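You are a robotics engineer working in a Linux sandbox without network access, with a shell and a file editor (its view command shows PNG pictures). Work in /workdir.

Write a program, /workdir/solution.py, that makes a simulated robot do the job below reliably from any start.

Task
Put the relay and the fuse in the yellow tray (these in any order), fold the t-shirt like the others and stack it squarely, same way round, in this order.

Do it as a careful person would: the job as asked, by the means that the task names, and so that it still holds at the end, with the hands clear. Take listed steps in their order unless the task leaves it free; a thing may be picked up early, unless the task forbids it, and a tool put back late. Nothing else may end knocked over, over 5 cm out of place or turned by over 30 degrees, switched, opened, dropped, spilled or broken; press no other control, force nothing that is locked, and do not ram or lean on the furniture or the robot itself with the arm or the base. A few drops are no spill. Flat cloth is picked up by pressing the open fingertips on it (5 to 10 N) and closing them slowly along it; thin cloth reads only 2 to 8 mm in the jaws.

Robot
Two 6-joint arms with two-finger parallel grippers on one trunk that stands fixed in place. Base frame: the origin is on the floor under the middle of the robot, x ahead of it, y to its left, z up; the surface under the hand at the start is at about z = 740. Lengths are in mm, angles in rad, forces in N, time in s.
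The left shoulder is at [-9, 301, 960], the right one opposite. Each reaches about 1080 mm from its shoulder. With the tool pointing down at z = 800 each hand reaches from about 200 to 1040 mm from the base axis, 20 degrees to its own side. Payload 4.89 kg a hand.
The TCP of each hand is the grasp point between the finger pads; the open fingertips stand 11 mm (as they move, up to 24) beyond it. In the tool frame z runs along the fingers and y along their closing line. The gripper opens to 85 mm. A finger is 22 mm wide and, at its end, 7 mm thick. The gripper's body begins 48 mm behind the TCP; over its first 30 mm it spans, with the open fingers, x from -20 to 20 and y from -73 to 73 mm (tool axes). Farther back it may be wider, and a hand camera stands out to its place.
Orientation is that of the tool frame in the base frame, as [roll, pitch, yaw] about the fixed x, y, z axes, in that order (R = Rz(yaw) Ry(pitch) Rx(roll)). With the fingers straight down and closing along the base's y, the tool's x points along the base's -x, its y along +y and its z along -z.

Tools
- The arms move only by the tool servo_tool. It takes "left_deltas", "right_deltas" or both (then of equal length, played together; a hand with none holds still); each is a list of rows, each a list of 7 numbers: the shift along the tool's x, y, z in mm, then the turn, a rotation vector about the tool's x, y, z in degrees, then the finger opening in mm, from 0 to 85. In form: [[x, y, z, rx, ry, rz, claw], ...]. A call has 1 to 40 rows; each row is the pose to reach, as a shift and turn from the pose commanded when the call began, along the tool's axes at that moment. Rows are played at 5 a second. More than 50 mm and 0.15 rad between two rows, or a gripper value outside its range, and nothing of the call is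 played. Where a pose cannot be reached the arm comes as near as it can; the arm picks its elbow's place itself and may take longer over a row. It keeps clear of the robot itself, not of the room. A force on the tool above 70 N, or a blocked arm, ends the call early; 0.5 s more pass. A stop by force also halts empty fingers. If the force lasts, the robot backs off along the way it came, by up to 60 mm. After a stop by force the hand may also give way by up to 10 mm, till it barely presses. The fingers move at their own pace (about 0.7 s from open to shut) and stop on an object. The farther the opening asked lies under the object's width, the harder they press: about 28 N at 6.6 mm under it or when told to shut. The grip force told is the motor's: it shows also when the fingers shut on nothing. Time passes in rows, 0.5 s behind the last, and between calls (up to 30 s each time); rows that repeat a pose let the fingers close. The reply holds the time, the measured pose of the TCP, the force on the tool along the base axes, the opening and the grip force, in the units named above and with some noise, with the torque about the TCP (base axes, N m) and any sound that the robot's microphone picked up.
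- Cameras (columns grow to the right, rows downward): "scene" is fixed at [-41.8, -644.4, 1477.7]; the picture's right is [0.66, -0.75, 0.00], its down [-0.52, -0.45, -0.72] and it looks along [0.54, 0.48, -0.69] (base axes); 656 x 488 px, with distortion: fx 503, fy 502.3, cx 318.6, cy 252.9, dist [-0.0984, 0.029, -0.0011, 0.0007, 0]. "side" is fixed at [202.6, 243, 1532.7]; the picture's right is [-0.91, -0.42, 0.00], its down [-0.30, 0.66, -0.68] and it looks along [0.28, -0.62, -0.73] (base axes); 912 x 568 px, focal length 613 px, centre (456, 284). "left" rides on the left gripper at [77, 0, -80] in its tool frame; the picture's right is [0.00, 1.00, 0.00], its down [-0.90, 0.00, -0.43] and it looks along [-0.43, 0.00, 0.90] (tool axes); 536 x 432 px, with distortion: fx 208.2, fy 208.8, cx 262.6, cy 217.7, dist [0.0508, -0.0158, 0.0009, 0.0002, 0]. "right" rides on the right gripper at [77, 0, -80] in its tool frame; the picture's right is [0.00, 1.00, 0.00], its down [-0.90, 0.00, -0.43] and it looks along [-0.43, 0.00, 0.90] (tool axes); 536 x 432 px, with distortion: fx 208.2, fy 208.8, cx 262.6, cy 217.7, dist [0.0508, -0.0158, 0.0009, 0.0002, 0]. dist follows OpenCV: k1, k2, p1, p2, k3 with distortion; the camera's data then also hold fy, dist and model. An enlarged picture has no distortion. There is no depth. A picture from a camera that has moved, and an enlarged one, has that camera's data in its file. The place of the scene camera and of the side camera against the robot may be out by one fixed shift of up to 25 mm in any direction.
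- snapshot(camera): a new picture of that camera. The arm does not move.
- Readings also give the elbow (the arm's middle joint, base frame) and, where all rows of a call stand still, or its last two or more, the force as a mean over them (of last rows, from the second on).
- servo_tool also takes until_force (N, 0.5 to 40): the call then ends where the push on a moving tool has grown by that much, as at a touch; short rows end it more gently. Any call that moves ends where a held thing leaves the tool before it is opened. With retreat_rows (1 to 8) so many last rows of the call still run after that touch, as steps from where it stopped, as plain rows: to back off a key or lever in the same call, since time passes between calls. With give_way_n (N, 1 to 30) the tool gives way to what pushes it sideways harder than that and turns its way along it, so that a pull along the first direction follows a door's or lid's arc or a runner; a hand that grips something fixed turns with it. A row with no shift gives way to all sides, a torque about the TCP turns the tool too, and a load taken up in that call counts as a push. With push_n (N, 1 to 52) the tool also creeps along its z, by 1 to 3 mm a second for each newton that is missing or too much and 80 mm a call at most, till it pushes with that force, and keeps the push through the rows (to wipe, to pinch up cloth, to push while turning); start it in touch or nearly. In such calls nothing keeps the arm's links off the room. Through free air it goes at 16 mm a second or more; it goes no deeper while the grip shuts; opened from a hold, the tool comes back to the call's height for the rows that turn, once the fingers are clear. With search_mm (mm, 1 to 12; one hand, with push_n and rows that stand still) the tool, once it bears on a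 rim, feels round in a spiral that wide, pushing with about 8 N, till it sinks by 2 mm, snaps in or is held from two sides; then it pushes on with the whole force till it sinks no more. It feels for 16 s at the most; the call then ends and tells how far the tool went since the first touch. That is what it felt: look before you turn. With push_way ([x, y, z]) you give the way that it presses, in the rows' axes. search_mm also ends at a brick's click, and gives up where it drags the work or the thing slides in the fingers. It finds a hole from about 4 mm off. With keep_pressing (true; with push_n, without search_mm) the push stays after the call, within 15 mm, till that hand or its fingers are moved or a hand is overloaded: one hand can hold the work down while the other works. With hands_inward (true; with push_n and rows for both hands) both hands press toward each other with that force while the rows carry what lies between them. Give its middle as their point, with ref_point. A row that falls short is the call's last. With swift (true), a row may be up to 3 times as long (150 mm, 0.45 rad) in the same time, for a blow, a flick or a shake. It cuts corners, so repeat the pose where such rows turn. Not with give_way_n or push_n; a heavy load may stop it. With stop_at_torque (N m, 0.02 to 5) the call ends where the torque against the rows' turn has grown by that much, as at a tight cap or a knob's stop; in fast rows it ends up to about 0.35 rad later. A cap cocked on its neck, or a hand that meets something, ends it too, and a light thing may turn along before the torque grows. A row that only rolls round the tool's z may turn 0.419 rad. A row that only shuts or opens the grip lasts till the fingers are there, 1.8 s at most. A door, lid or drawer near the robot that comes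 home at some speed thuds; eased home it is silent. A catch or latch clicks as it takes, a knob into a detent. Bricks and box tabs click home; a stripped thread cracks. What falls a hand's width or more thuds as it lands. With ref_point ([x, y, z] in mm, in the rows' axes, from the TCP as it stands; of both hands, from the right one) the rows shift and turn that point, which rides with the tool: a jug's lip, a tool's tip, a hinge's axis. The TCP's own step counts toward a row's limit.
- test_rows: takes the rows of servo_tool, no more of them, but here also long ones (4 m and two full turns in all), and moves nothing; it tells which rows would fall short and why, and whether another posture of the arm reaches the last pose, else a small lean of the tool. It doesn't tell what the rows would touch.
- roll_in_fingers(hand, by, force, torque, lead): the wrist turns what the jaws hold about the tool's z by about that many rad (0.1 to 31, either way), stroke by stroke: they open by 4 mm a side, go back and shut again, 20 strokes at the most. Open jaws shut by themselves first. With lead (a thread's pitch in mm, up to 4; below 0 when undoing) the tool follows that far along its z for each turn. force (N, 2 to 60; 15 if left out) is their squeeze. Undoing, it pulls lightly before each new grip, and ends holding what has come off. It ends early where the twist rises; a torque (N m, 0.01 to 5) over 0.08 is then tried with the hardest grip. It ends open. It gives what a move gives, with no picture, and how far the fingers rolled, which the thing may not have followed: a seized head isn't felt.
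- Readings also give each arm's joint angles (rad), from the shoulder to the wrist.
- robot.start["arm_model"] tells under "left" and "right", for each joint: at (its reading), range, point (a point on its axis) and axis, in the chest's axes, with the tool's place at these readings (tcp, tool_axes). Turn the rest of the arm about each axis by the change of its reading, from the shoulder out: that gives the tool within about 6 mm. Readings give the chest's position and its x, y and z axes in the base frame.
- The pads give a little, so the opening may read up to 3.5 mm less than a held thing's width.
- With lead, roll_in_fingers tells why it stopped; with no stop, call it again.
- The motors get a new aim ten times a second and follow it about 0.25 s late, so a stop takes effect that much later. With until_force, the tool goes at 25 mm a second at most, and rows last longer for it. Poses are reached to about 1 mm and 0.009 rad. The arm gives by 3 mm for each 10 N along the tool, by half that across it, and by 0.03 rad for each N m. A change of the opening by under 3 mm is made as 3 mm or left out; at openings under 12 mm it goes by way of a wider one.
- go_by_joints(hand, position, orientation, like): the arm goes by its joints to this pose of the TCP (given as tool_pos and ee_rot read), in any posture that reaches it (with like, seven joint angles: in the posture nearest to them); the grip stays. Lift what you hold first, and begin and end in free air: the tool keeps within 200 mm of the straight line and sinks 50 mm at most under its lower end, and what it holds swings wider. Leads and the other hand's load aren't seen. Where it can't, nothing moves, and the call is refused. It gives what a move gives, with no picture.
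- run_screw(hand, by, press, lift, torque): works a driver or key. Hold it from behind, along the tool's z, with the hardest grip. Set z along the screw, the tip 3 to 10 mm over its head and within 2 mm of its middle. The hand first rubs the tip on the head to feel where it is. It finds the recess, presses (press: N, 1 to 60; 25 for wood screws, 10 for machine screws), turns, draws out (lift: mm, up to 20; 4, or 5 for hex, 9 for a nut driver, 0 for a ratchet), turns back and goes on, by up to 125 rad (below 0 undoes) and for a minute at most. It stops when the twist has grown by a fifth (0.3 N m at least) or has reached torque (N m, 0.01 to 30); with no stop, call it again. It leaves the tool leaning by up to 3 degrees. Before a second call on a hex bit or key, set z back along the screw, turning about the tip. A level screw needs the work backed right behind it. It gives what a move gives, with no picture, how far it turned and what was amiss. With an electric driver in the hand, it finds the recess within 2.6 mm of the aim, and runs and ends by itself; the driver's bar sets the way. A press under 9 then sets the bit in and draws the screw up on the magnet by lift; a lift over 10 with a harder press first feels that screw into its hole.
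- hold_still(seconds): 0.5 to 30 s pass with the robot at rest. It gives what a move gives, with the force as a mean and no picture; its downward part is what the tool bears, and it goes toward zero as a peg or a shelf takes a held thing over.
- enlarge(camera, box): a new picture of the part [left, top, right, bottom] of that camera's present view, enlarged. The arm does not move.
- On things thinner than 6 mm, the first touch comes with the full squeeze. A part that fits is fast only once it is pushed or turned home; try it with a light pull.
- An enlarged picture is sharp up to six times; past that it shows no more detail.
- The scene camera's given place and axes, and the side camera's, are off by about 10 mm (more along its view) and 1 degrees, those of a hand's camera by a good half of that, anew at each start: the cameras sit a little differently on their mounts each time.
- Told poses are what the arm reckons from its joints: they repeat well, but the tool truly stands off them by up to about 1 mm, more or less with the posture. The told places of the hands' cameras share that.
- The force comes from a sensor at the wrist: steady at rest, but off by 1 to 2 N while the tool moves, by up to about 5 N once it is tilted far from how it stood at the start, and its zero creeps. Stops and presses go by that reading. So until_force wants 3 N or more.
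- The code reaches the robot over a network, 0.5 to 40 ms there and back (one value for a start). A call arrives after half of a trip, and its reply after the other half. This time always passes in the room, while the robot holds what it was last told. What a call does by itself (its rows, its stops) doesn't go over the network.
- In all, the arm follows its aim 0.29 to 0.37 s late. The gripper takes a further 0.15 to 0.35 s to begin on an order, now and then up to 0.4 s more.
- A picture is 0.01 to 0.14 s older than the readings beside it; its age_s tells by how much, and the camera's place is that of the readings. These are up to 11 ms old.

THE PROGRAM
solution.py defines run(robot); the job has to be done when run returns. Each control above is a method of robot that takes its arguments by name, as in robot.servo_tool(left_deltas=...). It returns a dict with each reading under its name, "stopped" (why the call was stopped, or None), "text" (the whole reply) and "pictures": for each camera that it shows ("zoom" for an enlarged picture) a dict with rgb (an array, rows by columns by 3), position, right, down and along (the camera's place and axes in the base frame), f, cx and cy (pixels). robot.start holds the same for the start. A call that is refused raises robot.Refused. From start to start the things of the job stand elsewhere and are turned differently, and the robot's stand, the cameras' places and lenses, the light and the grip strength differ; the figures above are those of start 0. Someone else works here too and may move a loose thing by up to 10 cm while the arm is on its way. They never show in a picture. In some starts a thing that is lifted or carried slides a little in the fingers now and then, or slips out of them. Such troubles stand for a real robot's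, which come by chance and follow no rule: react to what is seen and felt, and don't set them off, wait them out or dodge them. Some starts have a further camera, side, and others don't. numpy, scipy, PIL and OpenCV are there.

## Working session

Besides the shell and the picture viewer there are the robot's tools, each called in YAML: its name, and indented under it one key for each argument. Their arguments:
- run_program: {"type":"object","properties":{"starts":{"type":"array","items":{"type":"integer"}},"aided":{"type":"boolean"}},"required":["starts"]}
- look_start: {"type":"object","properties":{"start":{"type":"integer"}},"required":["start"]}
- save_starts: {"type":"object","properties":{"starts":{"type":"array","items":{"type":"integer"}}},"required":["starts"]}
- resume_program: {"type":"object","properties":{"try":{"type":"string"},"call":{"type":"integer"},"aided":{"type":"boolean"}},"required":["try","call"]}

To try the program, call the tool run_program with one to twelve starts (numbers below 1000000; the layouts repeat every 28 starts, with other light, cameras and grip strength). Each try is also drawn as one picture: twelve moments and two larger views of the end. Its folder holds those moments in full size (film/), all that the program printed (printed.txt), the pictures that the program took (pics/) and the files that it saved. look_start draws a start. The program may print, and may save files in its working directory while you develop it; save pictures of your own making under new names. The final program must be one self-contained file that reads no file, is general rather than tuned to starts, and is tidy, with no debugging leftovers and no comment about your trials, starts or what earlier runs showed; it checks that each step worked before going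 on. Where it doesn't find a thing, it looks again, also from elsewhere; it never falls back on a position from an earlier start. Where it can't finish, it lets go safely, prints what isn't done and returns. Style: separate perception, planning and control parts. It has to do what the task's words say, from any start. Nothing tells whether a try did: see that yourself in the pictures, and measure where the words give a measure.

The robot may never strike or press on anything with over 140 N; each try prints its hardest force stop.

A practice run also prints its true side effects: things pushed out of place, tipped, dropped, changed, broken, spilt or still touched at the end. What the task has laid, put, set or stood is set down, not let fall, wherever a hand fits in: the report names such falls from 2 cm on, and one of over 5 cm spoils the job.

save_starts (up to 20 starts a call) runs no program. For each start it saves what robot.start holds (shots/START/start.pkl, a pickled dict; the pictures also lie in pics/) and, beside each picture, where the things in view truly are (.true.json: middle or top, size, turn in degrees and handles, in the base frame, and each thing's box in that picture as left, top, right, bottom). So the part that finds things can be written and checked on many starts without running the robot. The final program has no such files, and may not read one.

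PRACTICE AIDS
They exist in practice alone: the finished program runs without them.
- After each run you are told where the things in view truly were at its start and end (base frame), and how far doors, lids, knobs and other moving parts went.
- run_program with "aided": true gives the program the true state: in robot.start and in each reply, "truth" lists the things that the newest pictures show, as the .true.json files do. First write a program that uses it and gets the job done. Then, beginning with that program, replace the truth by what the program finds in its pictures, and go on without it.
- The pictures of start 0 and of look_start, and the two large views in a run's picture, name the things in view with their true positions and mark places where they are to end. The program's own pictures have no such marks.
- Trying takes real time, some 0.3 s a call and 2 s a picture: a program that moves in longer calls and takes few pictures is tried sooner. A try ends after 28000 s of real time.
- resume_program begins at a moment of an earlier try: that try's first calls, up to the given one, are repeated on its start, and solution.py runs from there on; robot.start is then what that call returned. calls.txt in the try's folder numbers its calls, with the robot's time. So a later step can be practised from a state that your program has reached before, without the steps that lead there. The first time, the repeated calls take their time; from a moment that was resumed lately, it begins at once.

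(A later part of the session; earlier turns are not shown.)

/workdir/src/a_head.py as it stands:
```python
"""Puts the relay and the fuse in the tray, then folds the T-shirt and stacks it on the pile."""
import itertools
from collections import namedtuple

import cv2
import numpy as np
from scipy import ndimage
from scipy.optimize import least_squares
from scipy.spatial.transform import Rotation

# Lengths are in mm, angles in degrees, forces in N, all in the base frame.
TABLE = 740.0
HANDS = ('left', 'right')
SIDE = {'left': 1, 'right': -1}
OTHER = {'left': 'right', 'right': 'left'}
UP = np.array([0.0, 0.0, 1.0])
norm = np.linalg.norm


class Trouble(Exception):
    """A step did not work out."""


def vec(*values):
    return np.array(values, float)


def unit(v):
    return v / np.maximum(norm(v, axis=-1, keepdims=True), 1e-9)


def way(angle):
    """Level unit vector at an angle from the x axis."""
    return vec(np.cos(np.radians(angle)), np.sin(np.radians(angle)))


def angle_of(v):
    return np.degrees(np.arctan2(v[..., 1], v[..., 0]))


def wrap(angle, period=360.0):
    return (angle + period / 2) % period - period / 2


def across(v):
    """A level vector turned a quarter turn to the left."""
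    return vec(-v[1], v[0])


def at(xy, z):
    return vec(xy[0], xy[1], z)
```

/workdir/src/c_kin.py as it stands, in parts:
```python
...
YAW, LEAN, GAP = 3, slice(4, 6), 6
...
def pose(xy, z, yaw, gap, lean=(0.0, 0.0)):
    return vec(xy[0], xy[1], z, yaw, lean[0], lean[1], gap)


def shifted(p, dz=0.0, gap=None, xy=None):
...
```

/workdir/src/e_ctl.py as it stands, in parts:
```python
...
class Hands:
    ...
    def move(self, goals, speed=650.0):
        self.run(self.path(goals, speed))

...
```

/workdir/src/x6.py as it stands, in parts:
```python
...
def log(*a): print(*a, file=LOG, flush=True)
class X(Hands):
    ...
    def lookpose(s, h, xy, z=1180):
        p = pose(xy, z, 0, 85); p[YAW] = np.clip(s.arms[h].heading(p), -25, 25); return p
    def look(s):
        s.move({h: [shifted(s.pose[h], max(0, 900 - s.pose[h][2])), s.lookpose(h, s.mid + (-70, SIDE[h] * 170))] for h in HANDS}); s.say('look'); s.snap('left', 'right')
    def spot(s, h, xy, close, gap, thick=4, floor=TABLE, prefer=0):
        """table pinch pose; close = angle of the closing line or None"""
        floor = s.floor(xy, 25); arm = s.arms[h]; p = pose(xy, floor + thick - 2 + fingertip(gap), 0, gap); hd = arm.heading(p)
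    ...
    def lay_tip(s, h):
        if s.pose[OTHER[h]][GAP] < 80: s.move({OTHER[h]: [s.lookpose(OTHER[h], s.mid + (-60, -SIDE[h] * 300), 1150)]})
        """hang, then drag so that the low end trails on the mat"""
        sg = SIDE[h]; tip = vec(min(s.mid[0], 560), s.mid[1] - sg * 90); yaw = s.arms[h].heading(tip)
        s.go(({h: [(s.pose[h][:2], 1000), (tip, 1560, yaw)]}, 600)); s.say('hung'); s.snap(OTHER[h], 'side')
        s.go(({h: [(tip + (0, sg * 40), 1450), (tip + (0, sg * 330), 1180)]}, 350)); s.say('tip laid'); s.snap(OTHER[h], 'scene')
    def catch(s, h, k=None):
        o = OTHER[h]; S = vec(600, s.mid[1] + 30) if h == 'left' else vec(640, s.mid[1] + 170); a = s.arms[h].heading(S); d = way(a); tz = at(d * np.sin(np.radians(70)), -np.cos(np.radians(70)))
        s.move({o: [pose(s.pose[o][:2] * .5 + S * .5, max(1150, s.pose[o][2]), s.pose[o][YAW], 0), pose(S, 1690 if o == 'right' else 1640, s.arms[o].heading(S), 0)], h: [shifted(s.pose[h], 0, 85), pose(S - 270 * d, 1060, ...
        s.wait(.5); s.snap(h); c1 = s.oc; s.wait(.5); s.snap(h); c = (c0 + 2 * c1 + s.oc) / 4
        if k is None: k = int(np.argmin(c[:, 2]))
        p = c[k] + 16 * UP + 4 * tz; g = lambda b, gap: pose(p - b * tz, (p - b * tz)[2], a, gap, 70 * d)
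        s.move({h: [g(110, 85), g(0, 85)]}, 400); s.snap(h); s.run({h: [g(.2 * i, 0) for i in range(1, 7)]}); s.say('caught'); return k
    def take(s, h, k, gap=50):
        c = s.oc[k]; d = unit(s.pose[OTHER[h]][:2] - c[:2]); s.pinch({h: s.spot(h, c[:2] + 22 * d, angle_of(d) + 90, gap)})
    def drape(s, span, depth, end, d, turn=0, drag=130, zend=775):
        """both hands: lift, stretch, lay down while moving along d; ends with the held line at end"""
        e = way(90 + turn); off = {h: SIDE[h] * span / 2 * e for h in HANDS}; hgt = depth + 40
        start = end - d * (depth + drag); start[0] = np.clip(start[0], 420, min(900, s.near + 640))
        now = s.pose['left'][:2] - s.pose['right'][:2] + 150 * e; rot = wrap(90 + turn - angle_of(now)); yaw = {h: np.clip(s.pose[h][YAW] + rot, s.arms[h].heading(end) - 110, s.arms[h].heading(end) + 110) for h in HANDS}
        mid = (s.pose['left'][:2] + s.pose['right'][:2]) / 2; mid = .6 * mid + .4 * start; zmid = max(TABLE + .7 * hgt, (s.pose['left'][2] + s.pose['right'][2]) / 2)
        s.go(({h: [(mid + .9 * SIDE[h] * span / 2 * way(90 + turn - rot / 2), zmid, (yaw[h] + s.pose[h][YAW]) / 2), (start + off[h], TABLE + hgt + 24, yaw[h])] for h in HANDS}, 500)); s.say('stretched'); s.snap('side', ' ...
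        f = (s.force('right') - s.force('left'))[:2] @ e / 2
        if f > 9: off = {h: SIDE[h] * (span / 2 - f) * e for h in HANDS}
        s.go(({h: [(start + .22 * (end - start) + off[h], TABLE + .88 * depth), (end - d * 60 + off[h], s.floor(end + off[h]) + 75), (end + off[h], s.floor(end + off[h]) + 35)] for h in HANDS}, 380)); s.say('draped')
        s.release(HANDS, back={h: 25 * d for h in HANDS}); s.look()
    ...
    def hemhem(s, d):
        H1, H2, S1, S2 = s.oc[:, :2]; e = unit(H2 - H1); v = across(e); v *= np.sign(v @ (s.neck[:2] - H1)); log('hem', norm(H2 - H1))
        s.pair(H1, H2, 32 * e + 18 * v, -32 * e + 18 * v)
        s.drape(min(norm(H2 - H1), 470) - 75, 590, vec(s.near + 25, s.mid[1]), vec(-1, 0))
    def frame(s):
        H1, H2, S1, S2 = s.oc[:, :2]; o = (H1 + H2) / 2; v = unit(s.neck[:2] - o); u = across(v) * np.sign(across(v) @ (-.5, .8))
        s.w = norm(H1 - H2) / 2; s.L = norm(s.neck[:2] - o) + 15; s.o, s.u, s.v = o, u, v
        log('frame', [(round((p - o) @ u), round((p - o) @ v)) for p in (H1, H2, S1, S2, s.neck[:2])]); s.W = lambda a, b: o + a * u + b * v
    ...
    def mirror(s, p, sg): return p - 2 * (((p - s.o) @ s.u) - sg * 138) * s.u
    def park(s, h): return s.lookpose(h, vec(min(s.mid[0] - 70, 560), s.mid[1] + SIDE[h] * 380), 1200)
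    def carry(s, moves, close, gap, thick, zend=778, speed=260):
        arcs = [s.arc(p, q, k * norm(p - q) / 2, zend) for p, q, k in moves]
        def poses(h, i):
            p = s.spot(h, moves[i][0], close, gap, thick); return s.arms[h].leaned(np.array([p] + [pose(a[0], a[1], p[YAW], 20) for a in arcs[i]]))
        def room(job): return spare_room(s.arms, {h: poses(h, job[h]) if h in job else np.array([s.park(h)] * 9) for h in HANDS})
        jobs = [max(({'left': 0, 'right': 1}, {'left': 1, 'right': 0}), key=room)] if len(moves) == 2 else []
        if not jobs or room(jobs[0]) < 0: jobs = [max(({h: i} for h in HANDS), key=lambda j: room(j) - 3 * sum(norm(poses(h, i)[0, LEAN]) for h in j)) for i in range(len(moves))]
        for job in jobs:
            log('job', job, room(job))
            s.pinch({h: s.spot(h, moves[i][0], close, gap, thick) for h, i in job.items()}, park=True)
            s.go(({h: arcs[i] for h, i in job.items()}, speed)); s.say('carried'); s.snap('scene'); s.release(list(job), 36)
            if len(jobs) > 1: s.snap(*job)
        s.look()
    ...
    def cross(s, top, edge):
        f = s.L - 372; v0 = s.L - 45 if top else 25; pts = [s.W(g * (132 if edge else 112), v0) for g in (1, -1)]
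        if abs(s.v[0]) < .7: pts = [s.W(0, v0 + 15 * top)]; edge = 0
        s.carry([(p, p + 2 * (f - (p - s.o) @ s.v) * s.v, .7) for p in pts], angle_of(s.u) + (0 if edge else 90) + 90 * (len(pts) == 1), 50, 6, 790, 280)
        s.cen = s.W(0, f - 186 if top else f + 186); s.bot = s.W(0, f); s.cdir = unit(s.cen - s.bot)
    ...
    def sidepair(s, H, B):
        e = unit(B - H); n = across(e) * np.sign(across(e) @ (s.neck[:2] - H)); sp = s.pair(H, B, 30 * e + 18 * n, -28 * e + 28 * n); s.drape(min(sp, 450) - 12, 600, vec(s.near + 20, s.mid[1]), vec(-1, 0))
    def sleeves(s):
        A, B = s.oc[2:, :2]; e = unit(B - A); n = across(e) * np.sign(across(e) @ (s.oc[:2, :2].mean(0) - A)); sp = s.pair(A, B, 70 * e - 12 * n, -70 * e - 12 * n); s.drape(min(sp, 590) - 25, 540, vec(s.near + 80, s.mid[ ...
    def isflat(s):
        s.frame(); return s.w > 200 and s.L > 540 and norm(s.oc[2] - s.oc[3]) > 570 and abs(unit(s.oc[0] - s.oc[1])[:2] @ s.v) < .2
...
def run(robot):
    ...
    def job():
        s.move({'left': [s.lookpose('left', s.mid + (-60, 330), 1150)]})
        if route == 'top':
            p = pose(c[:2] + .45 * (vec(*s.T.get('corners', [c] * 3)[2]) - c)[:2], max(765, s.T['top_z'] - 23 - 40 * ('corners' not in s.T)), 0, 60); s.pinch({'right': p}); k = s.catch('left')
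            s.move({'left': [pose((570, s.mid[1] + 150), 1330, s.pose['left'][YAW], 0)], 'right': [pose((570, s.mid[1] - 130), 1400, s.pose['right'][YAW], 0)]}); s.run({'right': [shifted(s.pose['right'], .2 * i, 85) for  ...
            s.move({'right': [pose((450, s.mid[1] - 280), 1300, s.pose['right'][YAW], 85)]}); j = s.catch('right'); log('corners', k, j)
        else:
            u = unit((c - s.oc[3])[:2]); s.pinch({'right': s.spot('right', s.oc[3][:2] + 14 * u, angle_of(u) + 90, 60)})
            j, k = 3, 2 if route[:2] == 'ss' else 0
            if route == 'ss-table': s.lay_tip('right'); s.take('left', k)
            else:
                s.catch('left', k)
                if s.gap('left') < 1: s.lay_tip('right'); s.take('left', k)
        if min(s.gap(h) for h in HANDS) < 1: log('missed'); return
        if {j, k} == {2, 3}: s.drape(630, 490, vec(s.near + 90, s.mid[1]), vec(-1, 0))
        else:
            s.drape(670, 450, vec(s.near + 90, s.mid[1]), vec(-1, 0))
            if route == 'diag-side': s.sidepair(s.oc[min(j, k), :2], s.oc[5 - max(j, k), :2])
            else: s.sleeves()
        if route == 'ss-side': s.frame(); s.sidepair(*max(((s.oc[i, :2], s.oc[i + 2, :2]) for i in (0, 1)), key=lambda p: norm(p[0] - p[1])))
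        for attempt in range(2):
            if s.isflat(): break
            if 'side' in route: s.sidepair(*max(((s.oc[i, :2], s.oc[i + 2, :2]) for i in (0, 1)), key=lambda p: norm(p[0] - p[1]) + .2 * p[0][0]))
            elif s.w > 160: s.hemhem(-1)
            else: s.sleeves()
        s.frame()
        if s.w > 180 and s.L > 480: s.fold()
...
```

View /workdir/view/f22.jpg

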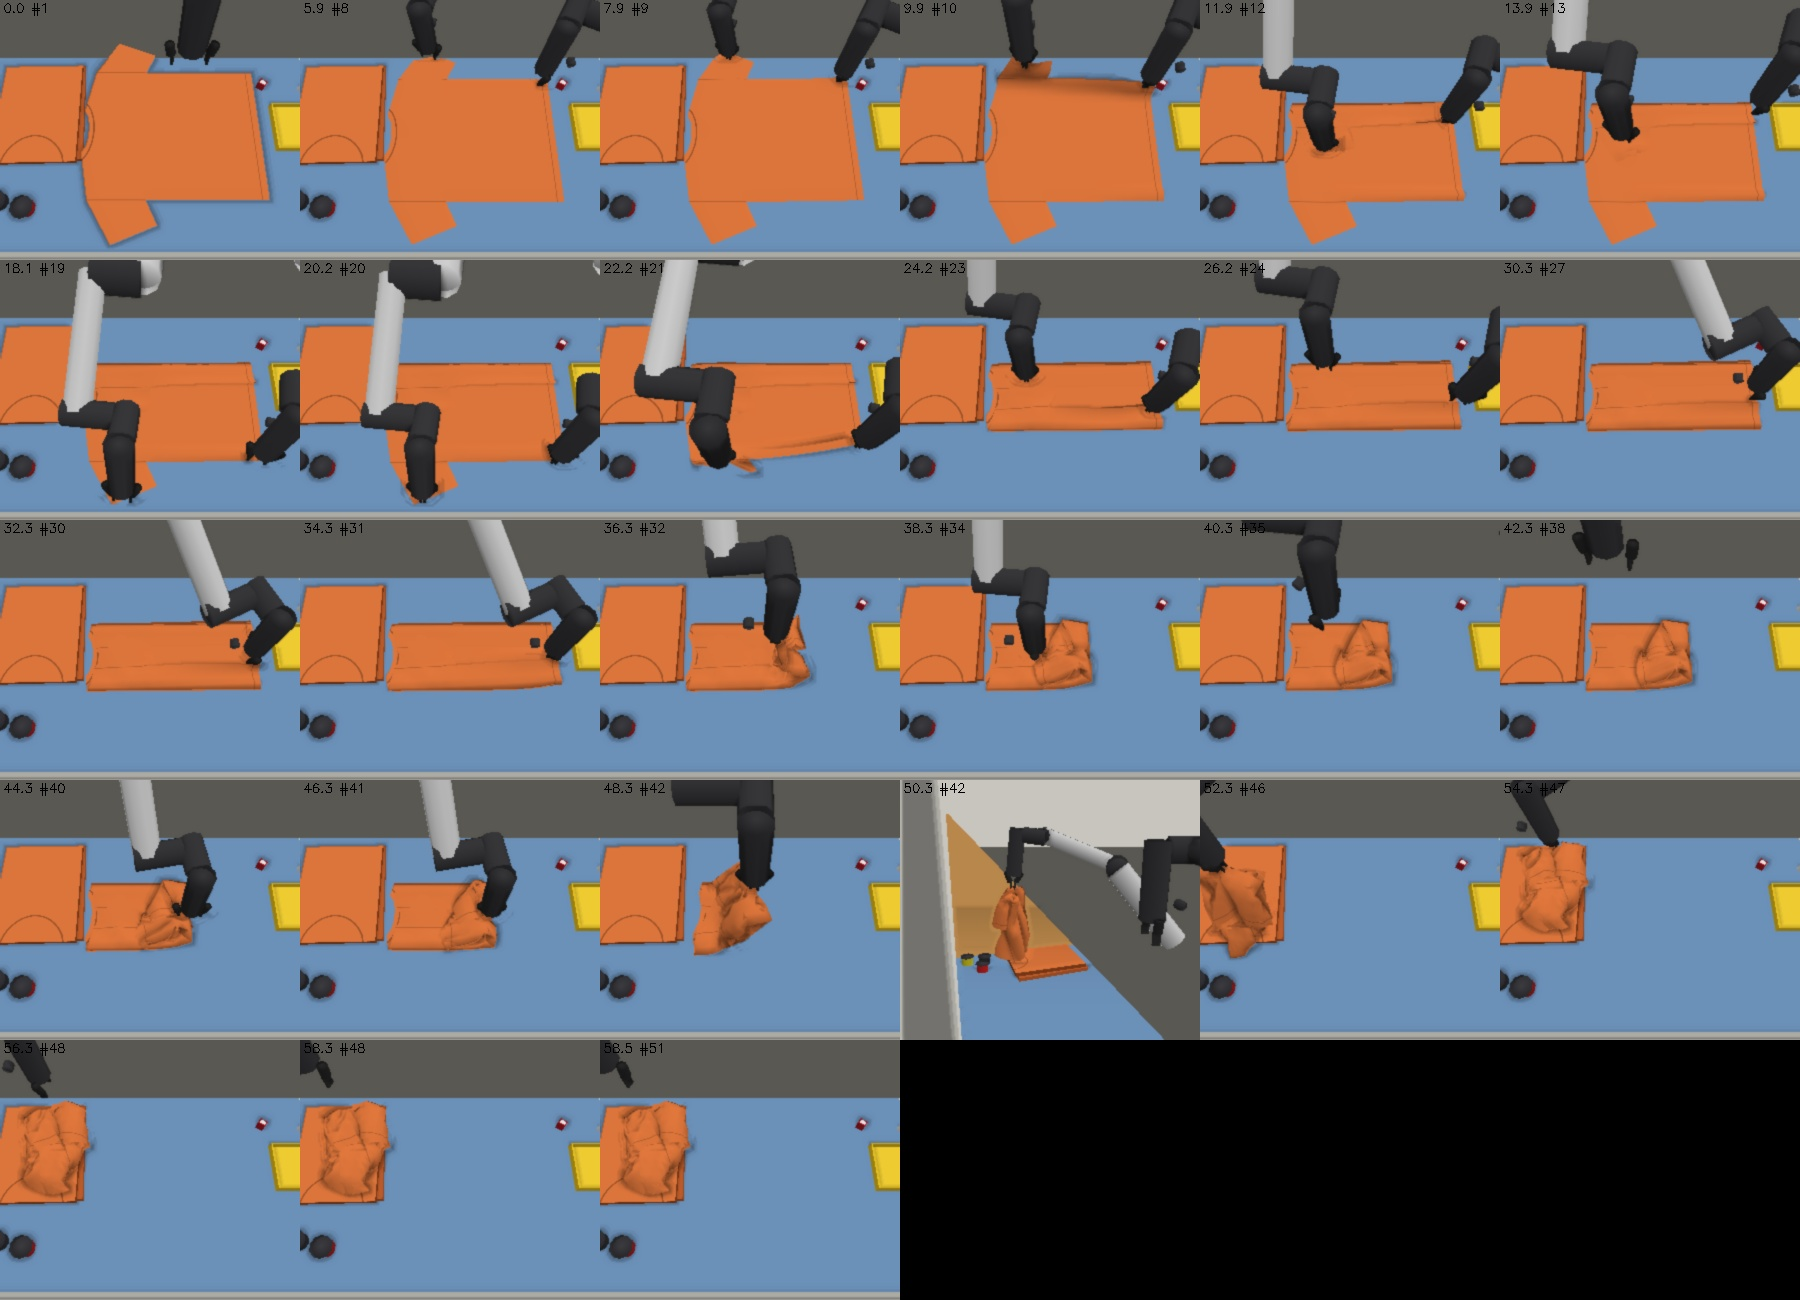

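```bash
cd /workdir; python3 - <<'E'
s=open('src/x6.py').read()
s=s.replace("""        f = s.L - 372; v0""","""        if top and not (s.near < s.W(0, s.L - 744)[0] < s.near + 620 and abs(s.W(0, s.L - 744)[1] - s.mid[1]) < 480): top = 0
        f = s.L - 372; v0""")
s=s.replace("""        if abs(s.v[0]) < .7: pts = [s.W(0, v0 + 15 * top)]; edge = 0
""","")
s=s.replace("""    def park(s, h): return s.lookpose(h, vec(min(s.mid[0] - 70, 560), s.mid[1] + SIDE[h] * 380), 1200)""","""    def park(s, h): return s.lookpose(h, vec(min(s.mid[0] - 70, 560), s.mid[1] + SIDE[h] * 450), 1200)""")
s=s.replace("if not jobs or room(jobs[0]) < 0:","if not jobs or room(jobs[0]) < -5:")
s=s.replace("""    def look(s):
        s.move({h: [shifted(s.pose[h], max(0, 900 - s.pose[h][2])), s.lookpose(h, s.mid + (-70, SIDE[h] * 170))] for h in HANDS})""","""    def look(s):
        if s.pose['right'][1] > s.mid[1] + 120: s.move({'right': [s.lookpose('right', s.mid + (-70, -170))]})
        if s.pose['left'][1] < s.mid[1] - 120: s.move({'left': [s.lookpose('left', s.mid + (-70, 170))]})
        s.move({h: [shifted(s.pose[h], max(0, 900 - s.pose[h][2])), s.lookpose(h, s.mid + (-70, SIDE[h] * 170))] for h in HANDS})""")
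open('src/x6.py','w').write(s)
E
cat src/a_head.py src/c_kin.py src/e_ctl.py src/x6.py > solution.py; cd sim; for init in flat run; do python3 run.py ../solution.py 22,18,6,16,24,23 aided=1 heap=4 film=2 init=$init Lg=22 | cut -c1-330; for s in 22 18 6 16 24 23; do echo == $s; grep -v '^     ' /tmp/s/$s/log.txt | grep -E 'WHY|TROUB|in (fl|cr|tr|job)|^frame'| sed 's/np.float64//g' | cut -c1-400; done; done
```

```text
22: {ok: False, edges: [-8.0, -23.0, 3.0, 20.0], top: 69, fill: 0.85, front: True, neck: [-140.0, -13.0], tray: [False, False], t: 80, awake: 51, clear: 105} real 26 [] 
18: {ok: False, edges: [-37.0, 48.0, 51.0, 2.0], top: 59, fill: 0.89, front: False, neck: [-194.0, 76.0], tray: [False, False], t: 77, awake: 50, clear: 158} real 25 [] 
6: {ok: False, edges: [152.0, -135.0, 279.0, -10.0], top: 81, fill: 0.6, front: False, neck: [271.0, 321.0], tray: [False, False], t: 64, awake: 44, clear: 97} real 23 [] 
16: {ok: False, edges: [7.0, -53.0, 711.0, -644.0], top: 68, fill: 0.0, front: True, neck: [28.0, 814.0], tray: [False, False], t: 39, awake: 31, clear: 18} real 15 [(11.7, DROP 14), (35.8, cloth on tray), (38.8, cloth on tray)] 
24: {ok: False, edges: [54.0, -59.0, 72.0, -44.0], top: 68, fill: 0.85, front: False, neck: [205.0, 31.0], tray: [False, False], t: 78, awake: 51, clear: 134} real 27 [] 
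23: {ok: False, edges: [-21.0, 35.0, 51.0, -58.0], top: 90, fill: 0.74, front: False, neck: [101.0, 70.0], tray: [False, False], t: 60, awake: 48, clear: 47} real 25 [] 
== 22
frame [(230, 0), (-230, 0), (360, 489), (-336, 489), (0, 580)]
== 18
frame [(230, 0), (-230, 0), (360, 489), (-337, 486), (0, 580)]
== 6
frame [(-230, 0), (230, 0), (-358, 485), (360, 490), (0, 581)]
== 16
frame [(229, 0), (-229, 0), (349, 490), (-359, 490), (0, 576)]
WHY [('left', (110.0), [560.0, 235.0, 1200.0, -6.0, 0.0, 0.0, 85.0], (501.0)), ('right', (82.0), [607.0, 183.0, 885.0, 0.0, 0.0, 0.0, 36.0], (100.0))] 7.0 [[560.0, 235.0, 1200.0, -6.0, 0.0, 0.0, 85.0], [607.0, 183.0, 885.0, 0.0, 0.0, 0.0, 36.0]]
TROUBLE the arms have no room for a move le_of(s.u) + (0 if edge else 90) + 90 * (len(pts) == 1), 50, 6, 790, 280)
    s.pinch({h: s.spot(h, moves[i][0], close, gap, thick) for h, i in job.items()}, park=True)
== 24
frame [(-230, 0), (230, 0), (-359, 487), (360, 490), (0, 581)]
== 23
frame [(230, 0), (-230, 0), (351, 489), (-359, 490), (0, 580)]
22: {ok: False, edges: [99.0, 117.0, 530.0, -374.0], top: 56, fill: 0.29, front: True, neck: [242.0, 575.0], tray: [False, False], t: 53, awake: 49, clear: 154} real 22 [(30.4, cloth on wall), (33.6, cloth on tray), (40.5, cloth on tray), (43.5, cloth on tray), (45.1, cloth on wall)] 
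18: {ok: False, edges: [66.0, 80.0, 521.0, -403.0], top: 39, fill: 0.27, front: True, neck: [194.0, 542.0], tray: [False, False], t: 57, awake: 56, clear: 173} real 24 [(19.7, cloth on wall), (34.7, cloth on wall), (49.0, cloth on wall)] 
6: {ok: False, edges: [-68.0, 45.0, 514.0, -350.0], top: 33, fill: 0.24, front: False, neck: [-144.0, 365.0], tray: [False, False], t: 83, awake: 83, clear: 136} real 39 [(19.0, cloth on tray), (30.8, cloth on wall), (31.2, WALL left part 8), (45.4, cloth on wall), (59.8, cloth on wall), (75.1, cloth on wall)] 
16: {ok: False, edges: [-151.0, 65.0, 658.0, -408.0], top: 36, fill: 0.07, front: False, neck: [-195.0, 487.0], tray: [False, False], t: 38, awake: 35, clear: 159} real 15 [(32.9, cloth on tray), (35.9, cloth on tray)] 
24: {ok: False, edges: [151.0, -149.0, 295.0, -310.0], top: 42, fill: 0.65, front: False, neck: [314.0, 312.0], tray: [False, False], t: 24, awake: 24, clear: 146} real 13 [] 
23: {ok: False, edges: [-113.0, 40.0, 695.0, -712.0], top: 106, fill: 0.0, front: False, neck: [-109.0, 666.0], tray: [False, False], t: 43, awake: 42, clear: 191} real 19 [] 
== 22
frame [(166, 35), (-166, -35), (277, 446), (-303, 442), (0, 566)]
frame [(137, 61), (-137, -61), (83, 524), (-276, 442), (0, 537)]
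TROUBLE pair too close Traceback (most recent call last):
  File "/tmp/prog3250.py", line 473, in job
== 18
frame [(153, 28), (-153, -28), (315, 460), (-324, 450), (0, 524)]
frame [(181, 50), (-181, -50), (215, 459), (-294, 467), (0, 543)]
frame [(157, 80), (-157, -80), (33, 461), (-260, 395), (0, 415)]
== 6
frame [(-91, 4), (91, -4), (73, -63), (-98, 364), (0, 145)]
frame [(-95, -62), (95, 62), (110, -21), (-117, 356), (0, 212)]
frame [(-112, -83), (112, 83), (145, -22), (-92, 303), (0, 219)]
== 16
TROUBLE pair too close t call last):
  File "/tmp/prog3250.py", line 466, in job
== 24
WHY [('left', (8.0), [640.0, -45.0, 1640.0, -28.0, 67.0, -36.0, 0.0], (563.0)), ('right', (31.0), [384.0, -215.0, 968.0, 22.0, 20.0, 14.0, 85.0], (-219.0))] 346.0 [[640.0, -45.0, 1640.0, -28.0, 67.0, -36.0, 0.0], [389.0, -145.0, 1060.0, 22.0, 45.0, 18.0, 85.0]]
TROUBLE the arms have no room for a move Traceback (most recent call last):
  File "/tmp/prog3250.py", line 454, in job
== 23
frame [(-96, -65), (96, 65), (207, -40), (40, 567), (0, 212)]
frame [(-68, -3), (68, 3), (42, -141), (-132, 69), (0, 39)]
TROUBLE pair too close 250.py", line 471, in job
```

```bash
cd /workdir; python3 - <<'E'
s=open('src/x6.py').read()
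s=s.replace("""s.move({'right': [pose((450, s.mid[1] - 280), 1300, s.pose['right'][YAW], 85)]}); j = s.catch('right'); log('corners', k, j)""","""s.move({'right': [pose((450, s.mid[1] - 280), 1300, s.pose['right'][YAW], 85)]}); s.lay_tip('left'); j = int(np.argmax(norm(s.oc - s.pose['left'][:3], axis=1))); s.take('right', j); log('corners', k, j)""")
s=s.replace("""            if route == 'diag-side': s.sidepair(s.oc[min(j, k), :2], s.oc[5 - max(j, k), :2])
            else: s.sleeves()
""","""            s.first(*([lambda: s.sidepair(s.oc[min(j, k), :2], s.oc[5 - max(j, k), :2])] * (route == 'diag-side')), s.sleeves, s.hem, s.side)
""")
s=s.replace("""        if route == 'ss-side': s.frame(); s.sidepair(*max(((s.oc[i, :2], s.oc[i + 2, :2]) for i in (0, 1)), key=lambda p: norm(p[0] - p[1])))
""","""        if route == 'ss-side': s.frame(); s.first(s.side, s.hem)
""")
s=s.replace("""            if 'side' in route: s.sidepair(*max(((s.oc[i, :2], s.oc[i + 2, :2]) for i in (0, 1)), key=lambda p: norm(p[0] - p[1]) + .2 * p[0][0]))
            elif s.w > 160: s.hemhem(-1)
            else: s.sleeves()
""","""            if 'side' in route: s.first(s.side, s.hem, s.sleeves)
            elif s.w > 160: s.first(s.hem, s.sleeves, s.side)
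            else: s.first(s.side, s.sleeves)
""")
s=s.replace("""    def isflat(s):""","""    def hem(s): s.hemhem(-1)
    def side(s): s.sidepair(*max(((s.oc[i, :2], s.oc[i + 2, :2]) for i in (0, 1)), key=lambda p: norm(p[0] - p[1]) + .2 * p[0][0]))
    def first(s, *ways):
        for f in ways:
            try: log('try', f.__name__); return f()
            except Trouble as e:
                log('no:', e)
                if min(s.pose[h][GAP] for h in HANDS) < 5: raise
    def isflat(s):""")
s=s.replace("dz, min(900, s.near + 640)","dz").replace("min(900, s.near + 640))","min(900, s.near + 600))")
open('src/x6.py','w').write(s)
E
cat src/a_head.py src/c_kin.py src/e_ctl.py src/x6.py > solution.py; cd sim; for init in run; do python3 run.py ../solution.py 22,18,6,16,24,23 aided=1 heap=4 film=2 init=$init Lg=22 | cut -c1-530; for s in 22 18 6 16 24 23; do echo == $s; grep -v '^     ' /tmp/s/$s/log.txt | grep -E 'WHY|TROUB|in (fl|cr|tr|job)|^frame|^try|^no|^corn'| sed 's/np.float64//g' | cut -c1-400; done; done
```

```text
22: {ok: False, edges: [-45.0, 153.0, 508.0, -343.0], top: 46, fill: 0.37, front: True, neck: [-57.0, 553.0], tray: [False, False], t: 55, awake: 51, clear: 169} real 23 [(17.6, cloth on wall), (31.5, cloth on wall), (46.8, cloth on wall)] 
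18: {ok: False, edges: [-10.0, 0.0, 535.0, -373.0], top: 35, fill: 0.2, front: False, neck: [-35.0, 438.0], tray: [False, False], t: 57, awake: 56, clear: 147} real 26 [(19.6, cloth on wall), (33.4, cloth on tray), (34.1, cloth on wall)] 
6: {ok: False, edges: [-201.0, 92.0, 531.0, -563.0], top: 70, fill: 0.0, front: True, neck: [-210.0, 465.0], tray: [False, False], t: 68, awake: 68, clear: 150} real 31 [(19.0, cloth on tray), (30.9, cloth on wall), (45.4, cloth on wall), (59.4, cloth on wall)] 
16: {ok: False, edges: [-286.0, 119.0, 554.0, -360.0], top: 34, fill: 0.2, front: False, neck: [-262.0, 330.0], tray: [False, False], t: 68, awake: 65, clear: 145} real 31 [(32.9, cloth on tray), (35.9, cloth on tray), (38.9, cloth on tray), (41.9, cloth on tray)] 
24: {ok: False, edges: [150.0, -146.0, 296.0, -309.0], top: 44, fill: 0.65, front: False, neck: [313.0, 306.0], tray: [False, False], t: 31, awake: 31, clear: 136} real 17 [] 
23: {ok: False, edges: [-113.0, 40.0, 695.0, -712.0], top: 106, fill: 0.0, front: False, neck: [-108.0, 667.0], tray: [False, False], t: 43, awake: 42, clear: 191} real 19 [] 
== 22
frame [(177, 76), (-177, -76), (321, 437), (-335, 400), (0, 511)]
try hem
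frame [(163, 96), (-163, -96), (17, 352), (-322, 204), (0, 302)]
try hem
frame [(145, 73), (-145, -73), (50, 331), (-341, 246), (0, 262)]
== 18
frame [(161, 32), (-161, -32), (315, 477), (-330, 420), (0, 535)]
try hem
frame [(126, 24), (-126, -24), (131, 299), (-275, 418), (0, 455)]
try side
WHY [('left', (22.0), [306.0, -318.0, 872.0, -99.0, 0.0, 0.0, 45.0], (98.0)), ('right', (113.0), [560.0, -385.0, 1180.0, -11.0, 0.0, 0.0, 85.0], (98.0))] -4.0 [[306.0, -318.0, 872.0, -99.0, 0.0, 0.0, 45.0], [709.0, -385.0, 872.0, 81.0, 0.0, 0.0, 45.0]]
no: the arms have no room for a move
try sleeves
frame [(115, -46), (-115, 46), (162, 137), (-105, 357), (0, 187)]
== 6
try sleeves
frame [(-74, 21), (74, -21), (56, -165), (-78, 345), (0, 145)]
try side
frame [(-62, -49), (62, 49), (12, -76), (-6, 53), (0, 165)]
try side
no: pair too close
try sleeves
no: pair too close
frame [(-62, -49), (62, 49), (12, -76), (-6, 53), (0, 165)]
== 16
try <lambda>
no: pair too close
try sleeves
frame [(117, 12), (-117, -12), (126, -50), (-116, 315), (0, 211)]
try side
frame [(-62, -15), (62, 15), (-44, -89), (-99, 257), (0, 217)]
try side
no: pair too close
try hem
no: pair too close
try sleeves
no: pair too close
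frame [(-62, -15), (62, 15), (-44, -89), (-99, 257), (0, 217)]
== 24
corners 0 3
== 23
frame [(-96, -65), (96, 65), (207, -40), (40, 567), (0, 212)]
try side
frame [(-68, -3), (68, 3), (42, -141), (-132, 69), (0, 39)]
try side
no: pair too close
try hem
no: pair too close
try sleeves
no: pair too close
frame [(-68, -3), (68, 3), (42, -141), (-132, 69), (0, 39)]
try side
no: pair too close
try hem
no: pair too close
try sleeves
no: pair too close
frame [(-68, -3), (68, 3), (42, -141), (-132, 69), (0, 39)]
```

run_program:
  starts: [22,18,6,16,24,23]
  aided: true

```text
start 22: the program ran to its end; ended at 82 s after 48 calls; force stops 0; side effects: none; picture: runs/010_start22/film.png
truly, at the start (base frame, mm): relay middle [290.0, 170.0, 758.0], turned 12.0 degrees; yellow tray top [540.0, 255.0, 744.0], turned -90.0 degrees; fuse middle [391.0, 82.0, 765.0], turned 89.0 degrees; orange t-shirt middle [590.0, -113.0, 785.0], its own corners (two of the hem, then the upper outer ends) [[593.0, -101.0, 795.0], [503.0, -109.0, 741.0], [570.0, -95.0, 741.0], [570.0, -237.0, 741.0]], the middle of its top edge [579.0, -150.0, 744.0], 13% lying open; yellow tray middle [540.0, 255.0, 755.0], turned -90.0 degrees; wire reel middle [850.0, 285.0, 763.0], turned -90.0 degrees
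truly, at the end (base frame, mm): relay middle [290.0, 170.0, 758.0], turned 12.0 degrees; yellow tray top [540.0, 255.0, 744.0], turned -90.0 degrees; fuse middle [372.0, 65.0, 751.0], turned 94.0 degrees; orange t-shirt middle [386.0, -235.0, 758.0], its own corners (two of the hem, then the upper outer ends) [[255.0, -376.0, 753.0], [548.0, -243.0, 742.0], [269.0, 31.0, 745.0], [465.0, -402.0, 741.0]], the middle of its top edge [502.0, -156.0, 760.0], 36% lying open

start 18: the program ran to its end; ended at 183 s after 115 calls; force stops 0; side effects: none; picture: runs/010_start18/film.png
truly, at the start (base frame, mm): relay middle [377.0, 116.0, 758.0], turned 152.0 degrees; yellow tray top [590.0, 205.0, 744.0], turned -90.0 degrees; fuse middle [448.0, 91.0, 765.0], turned 22.0 degrees; orange t-shirt middle [687.0, -250.0, 785.0], its own corners (two of the hem, then the upper outer ends) [[684.0, -238.0, 795.0], [610.0, -290.0, 741.0], [660.0, -244.0, 741.0], [732.0, -367.0, 741.0]], the middle of its top edge [696.0, -287.0, 744.0], 13% lying open; yellow tray middle [590.0, 205.0, 755.0], turned -90.0 degrees; link knob middle [632.0, 580.0, 830.0], turned to -45.0 degrees (shut -45.0, open 45.0); black plug middle [515.0, 443.0, 746.0], turned -90.0 degrees; blue plug middle [475.0, 455.0, 746.0], turned -90.0 degrees; wire reel middle [900.0, 235.0, 763.0], turned -90.0 degrees; brown plug middle [435.0, 455.0, 746.0], turned -90.0 degrees
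truly, at the end (base frame, mm): relay middle [347.0, 131.0, 758.0], turned 135.0 degrees; yellow tray top [592.0, 209.0, 744.0], turned -92.0 degrees; fuse middle [605.0, 225.0, 755.0], turned 84.0 degrees; orange t-shirt middle [561.0, -640.0, 786.0], its own corners (two of the hem, then the upper outer ends) [[450.0, -712.0, 819.0], [380.0, -562.0, 772.0], [740.0, -530.0, 769.0], [570.0, -770.0, 800.0]], the middle of its top edge [686.0, -606.0, 783.0], 32% lying open; folded orange t-shirt middle [563.0, -697.0, 769.0], turned -93.0 degrees; folded orange t-shirt middle [580.0, -698.0, 749.0], turned -96.0 degrees
truly, parts that move: link knob turns from -45 (shut) to 45 (open) degrees: -45 at the start, -45 to -45 on the way, -45 at the end

start 6: the program ran to its end; ended at 26 s after 18 calls; force stops 0; side effects: ts shirt is still touched; picture: runs/010_start6/film.png
truly, at the start (base frame, mm): relay middle [239.0, 64.0, 758.0], turned -3.0 degrees; yellow tray top [490.0, 205.0, 744.0], turned -90.0 degrees; fuse middle [478.0, 36.0, 765.0], turned -135.0 degrees; orange t-shirt middle [570.0, -234.0, 785.0], its own corners (two of the hem, then the upper outer ends) [[572.0, -222.0, 795.0], [484.0, -240.0, 741.0], [548.0, -218.0, 741.0], [564.0, -359.0, 741.0]], the middle of its top edge [563.0, -272.0, 744.0], 13% lying open; yellow tray middle [490.0, 205.0, 755.0], turned -90.0 degrees; wire reel middle [800.0, 235.0, 763.0], turned -90.0 degrees
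truly, at the end (base frame, mm): relay middle [239.0, 64.0, 758.0], turned -3.0 degrees; yellow tray top [490.0, 205.0, 744.0], turned -90.0 degrees; fuse middle [478.0, 36.0, 765.0], turned -135.0 degrees; orange t-shirt middle [721.0, 44.0, 1439.0], its own corners (two of the hem, then the upper outer ends) [[753.0, 59.0, 1566.0], [764.0, 77.0, 1378.0], [703.0, 37.0, 1091.0], [698.0, -40.0, 1591.0]], the middle of its top edge [726.0, 114.0, 1367.0], 7% lying open

start 16: the program ran to its end; ended at 23 s after 18 calls; force stops 0; side effects: ts shirt is still touched; picture: runs/010_start16/film.png
truly, at the start (base frame, mm): relay middle [523.0, 38.0, 758.0], turned 123.0 degrees; yellow tray top [690.0, 205.0, 744.0], turned -90.0 degrees; fuse middle [539.0, 212.0, 765.0], turned 28.0 degrees; orange t-shirt middle [716.0, -181.0, 785.0], its own corners (two of the hem, then the upper outer ends) [[719.0, -169.0, 795.0], [630.0, -186.0, 741.0], [695.0, -165.0, 741.0], [709.0, -306.0, 741.0]], the middle of its top edge [709.0, -219.0, 744.0], 13% lying open; yellow tray middle [690.0, 205.0, 755.0], turned -90.0 degrees; black plug middle [615.0, 443.0, 746.0], turned -90.0 degrees; link knob middle [732.0, 580.0, 830.0], turned to -45.0 degrees (shut -45.0, open 45.0); blue plug middle [575.0, 455.0, 746.0], turned -90.0 degrees; brown plug middle [535.0, 455.0, 746.0], turned -90.0 degrees; green plug middle [495.0, 443.0, 746.0], turned -90.0 degrees; wire reel middle [1000.0, 235.0, 763.0], turned -90.0 degrees; grey plug middle [455.0, 431.0, 746.0], turned -90.0 degrees; folded orange t-shirt middle [644.0, -676.0, 769.0], turned -83.0 degrees
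truly, at the end (base frame, mm): relay middle [523.0, 38.0, 758.0], turned 123.0 degrees; yellow tray top [690.0, 205.0, 744.0], turned -90.0 degrees; fuse middle [539.0, 212.0, 765.0], turned 28.0 degrees; orange t-shirt middle [766.0, 108.0, 1469.0], its own corners (two of the hem, then the upper outer ends) [[758.0, 98.0, 1620.0], [732.0, 81.0, 1472.0], [746.0, 180.0, 1112.0], [756.0, 56.0, 1533.0]], the middle of its top edge [767.0, 69.0, 1390.0], 9% lying open
truly, parts that move: link knob turns from -45 (shut) to 45 (open) degrees: -45 at the start, -45 to -45 on the way, -45 at the end

start 24: the program crashed; ended at 107 s after 69 calls; force stops 1, the hardest at 70 N; side effects: none; picture: runs/010_start24/film.png
truly, at the start (base frame, mm): relay middle [269.0, 185.0, 758.0], turned -145.0 degrees; yellow tray top [490.0, 205.0, 744.0], turned -90.0 degrees; fuse middle [319.0, 136.0, 765.0], turned -176.0 degrees; orange t-shirt middle [588.0, -281.0, 785.0], its own corners (two of the hem, then the upper outer ends) [[586.0, -269.0, 795.0], [508.0, -314.0, 741.0], [562.0, -273.0, 741.0], [622.0, -401.0, 741.0]], the middle of its top edge [594.0, -319.0, 744.0], 13% lying open; wire reel middle [800.0, 235.0, 763.0], turned -90.0 degrees; yellow tray middle [490.0, 205.0, 755.0], turned -90.0 degrees; link knob middle [532.0, 580.0, 830.0], turned to -45.0 degrees (shut -45.0, open 45.0); black plug middle [415.0, 443.0, 746.0], turned -90.0 degrees
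truly, at the end (base frame, mm): relay middle [269.0, 185.0, 758.0], turned -145.0 degrees; yellow tray top [490.0, 205.0, 744.0], turned -90.0 degrees; fuse middle [309.0, 157.0, 765.0], turned 165.0 degrees; orange t-shirt middle [515.0, -223.0, 746.0], its own corners (two of the hem, then the upper outer ends) [[254.0, -406.0, 753.0], [259.0, 9.0, 755.0], [728.0, 46.0, 749.0], [689.0, -408.0, 759.0]], the middle of its top edge [782.0, -246.0, 746.0], 78% lying open
truly, parts that move: link knob turns from -45 (shut) to 45 (open) degrees: -45 at the start, -45 to -45 on the way, -45 at the end
Traceback (most recent call last):
  File "solution.py", line 483, in run
    guarded(s, job)
    ~~~~~~~^^^^^^^^
  File "solution.py", line 452, in guarded
    try: f()
         ~^^
  File "solution.py", line 479, in job
    elif s.w > 160: s.first(s.hem, s.sleeves, s.side)
                    ~~~~~~~^^^^^^^^^^^^^^^^^^^^^^^^^^
  File "solution.py", line 436, in first
    try: log('try', f.__name__); return f()
                                        ~^^
  File "solution.py", line 433, in side
    def side(s): s.sidepair(*max(((s.oc[i, :2], s.oc[i + 2, :2]) for i in (0, 1)), key=lambda p: norm(p[0] - p[1]) + .2 * p[0][0]))
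                 ~~~~~~~~~~^^^^^^^^^^^^^^^^^^^^^^^^^^^^^^^^^^^^^^^^^^^^^^^^^^^^^^^^^^^^^^^^^^^^^^^^^^^^^^^^^^^^^^^^^^^^^^^^^^^^^^^^
  File "solution.py", line 429, in sidepair
    e = unit(B - H); n = across(e) * np.sign(across(e) @ (s.neck[:2] - H)); sp = s.pair(H, B, 30 * e + 18 * n, -28 * e + 28 * n); s.drape(min(sp, 450) - 12, 600, vec(s.near + 20, s.mid[1]), vec(-1, 0))
                                                                                                                                  ~~~~~~~^^^^^^^^^^^^^^^^^^^^^^^^^^^^^^^^^^^^^^^^^^^^^^^^^^^^^^^^^^^^^^^^
  File "solution.py", line 377, in drape
    s.go(({h: [(start + .22 * (end - start) + off[h], TABLE + .88 * depth), (end - d * 60 + off[h], s.floor(end + off[h]) + 75), (end + off[h], s.floor(end + off[h]) + 35)] for h in HANDS}, 380)); s.say('draped')
    ~~~~^^^^^^^^^^^^^^^^^^^^^^^^^^^^^^^^^^^^^^^^^^^^^^^^^^^^^^^^^^^^^^^^^^^^^^^^^^^^^^^^^^^^^^^^^^^^^^^^^^^^^^^^^^^^^^^^^^^^^^^^^^^^^^^^^^^^^^^^^^^^^^^^^^^^^^^^^^^^^^^^^^^^^^^^^^^^^^^^^^^^^^^^^^^
  File "solution.py", line 352, in go
    s.run(*stages)
    ~~~~~^^^^^^^^^
  File "solution.py", line 275, in run
    why = self.play({h: self.arms[h].leaned(np.array(r)) for h, r in rows.items()}, **options)
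  File "solution.py", line 246, in play
    self.reading = self.robot.servo_tool(**arguments)
                   ~~~~~~~~~~~~~~~~~~~~~^^^^^^^^^^^^^
Refused: row 17 steps farther than a row can; nothing moved

start 23: the program ran to its end; ended at 98 s after 61 calls; force stops 0; side effects: none; picture: runs/010_start23/film.png
truly, at the start (base frame, mm): relay middle [523.0, 120.0, 758.0], turned 56.0 degrees; yellow tray top [690.0, 205.0, 744.0], turned -90.0 degrees; fuse middle [532.0, 270.0, 765.0], turned -138.0 degrees; orange t-shirt middle [697.0, -220.0, 785.0], its own corners (two of the hem, then the upper outer ends) [[698.0, -208.0, 795.0], [612.0, -237.0, 741.0], [673.0, -207.0, 741.0], [707.0, -345.0, 741.0]], the middle of its top edge [695.0, -258.0, 744.0], 13% lying open; yellow tray middle [690.0, 205.0, 755.0], turned -90.0 degrees; grey plug middle [455.0, 431.0, 746.0], turned -90.0 degrees; green plug middle [495.0, 443.0, 746.0], turned -90.0 degrees; brown plug middle [535.0, 455.0, 746.0], turned -90.0 degrees; blue plug middle [575.0, 455.0, 746.0], turned -90.0 degrees; black plug middle [615.0, 443.0, 746.0], turned -90.0 degrees; link knob middle [732.0, 580.0, 830.0], turned to -45.0 degrees (shut -45.0, open 45.0)
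truly, at the end (base frame, mm): relay middle [514.0, 145.0, 758.0], turned 75.0 degrees; yellow tray top [690.0, 205.0, 744.0], turned -90.0 degrees; fuse middle [532.0, 270.0, 765.0], turned -138.0 degrees; orange t-shirt middle [518.0, -299.0, 760.0], its own corners (two of the hem, then the upper outer ends) [[520.0, -402.0, 778.0], [604.0, -403.0, 747.0], [425.0, 3.0, 751.0], [690.0, -402.0, 748.0]], the middle of its top edge [650.0, -187.0, 745.0], 32% lying open
truly, parts that move: link knob turns from -45 (shut) to 45 (open) degrees: -45 at the start, -45 to -45 on the way, -45 at the end
```

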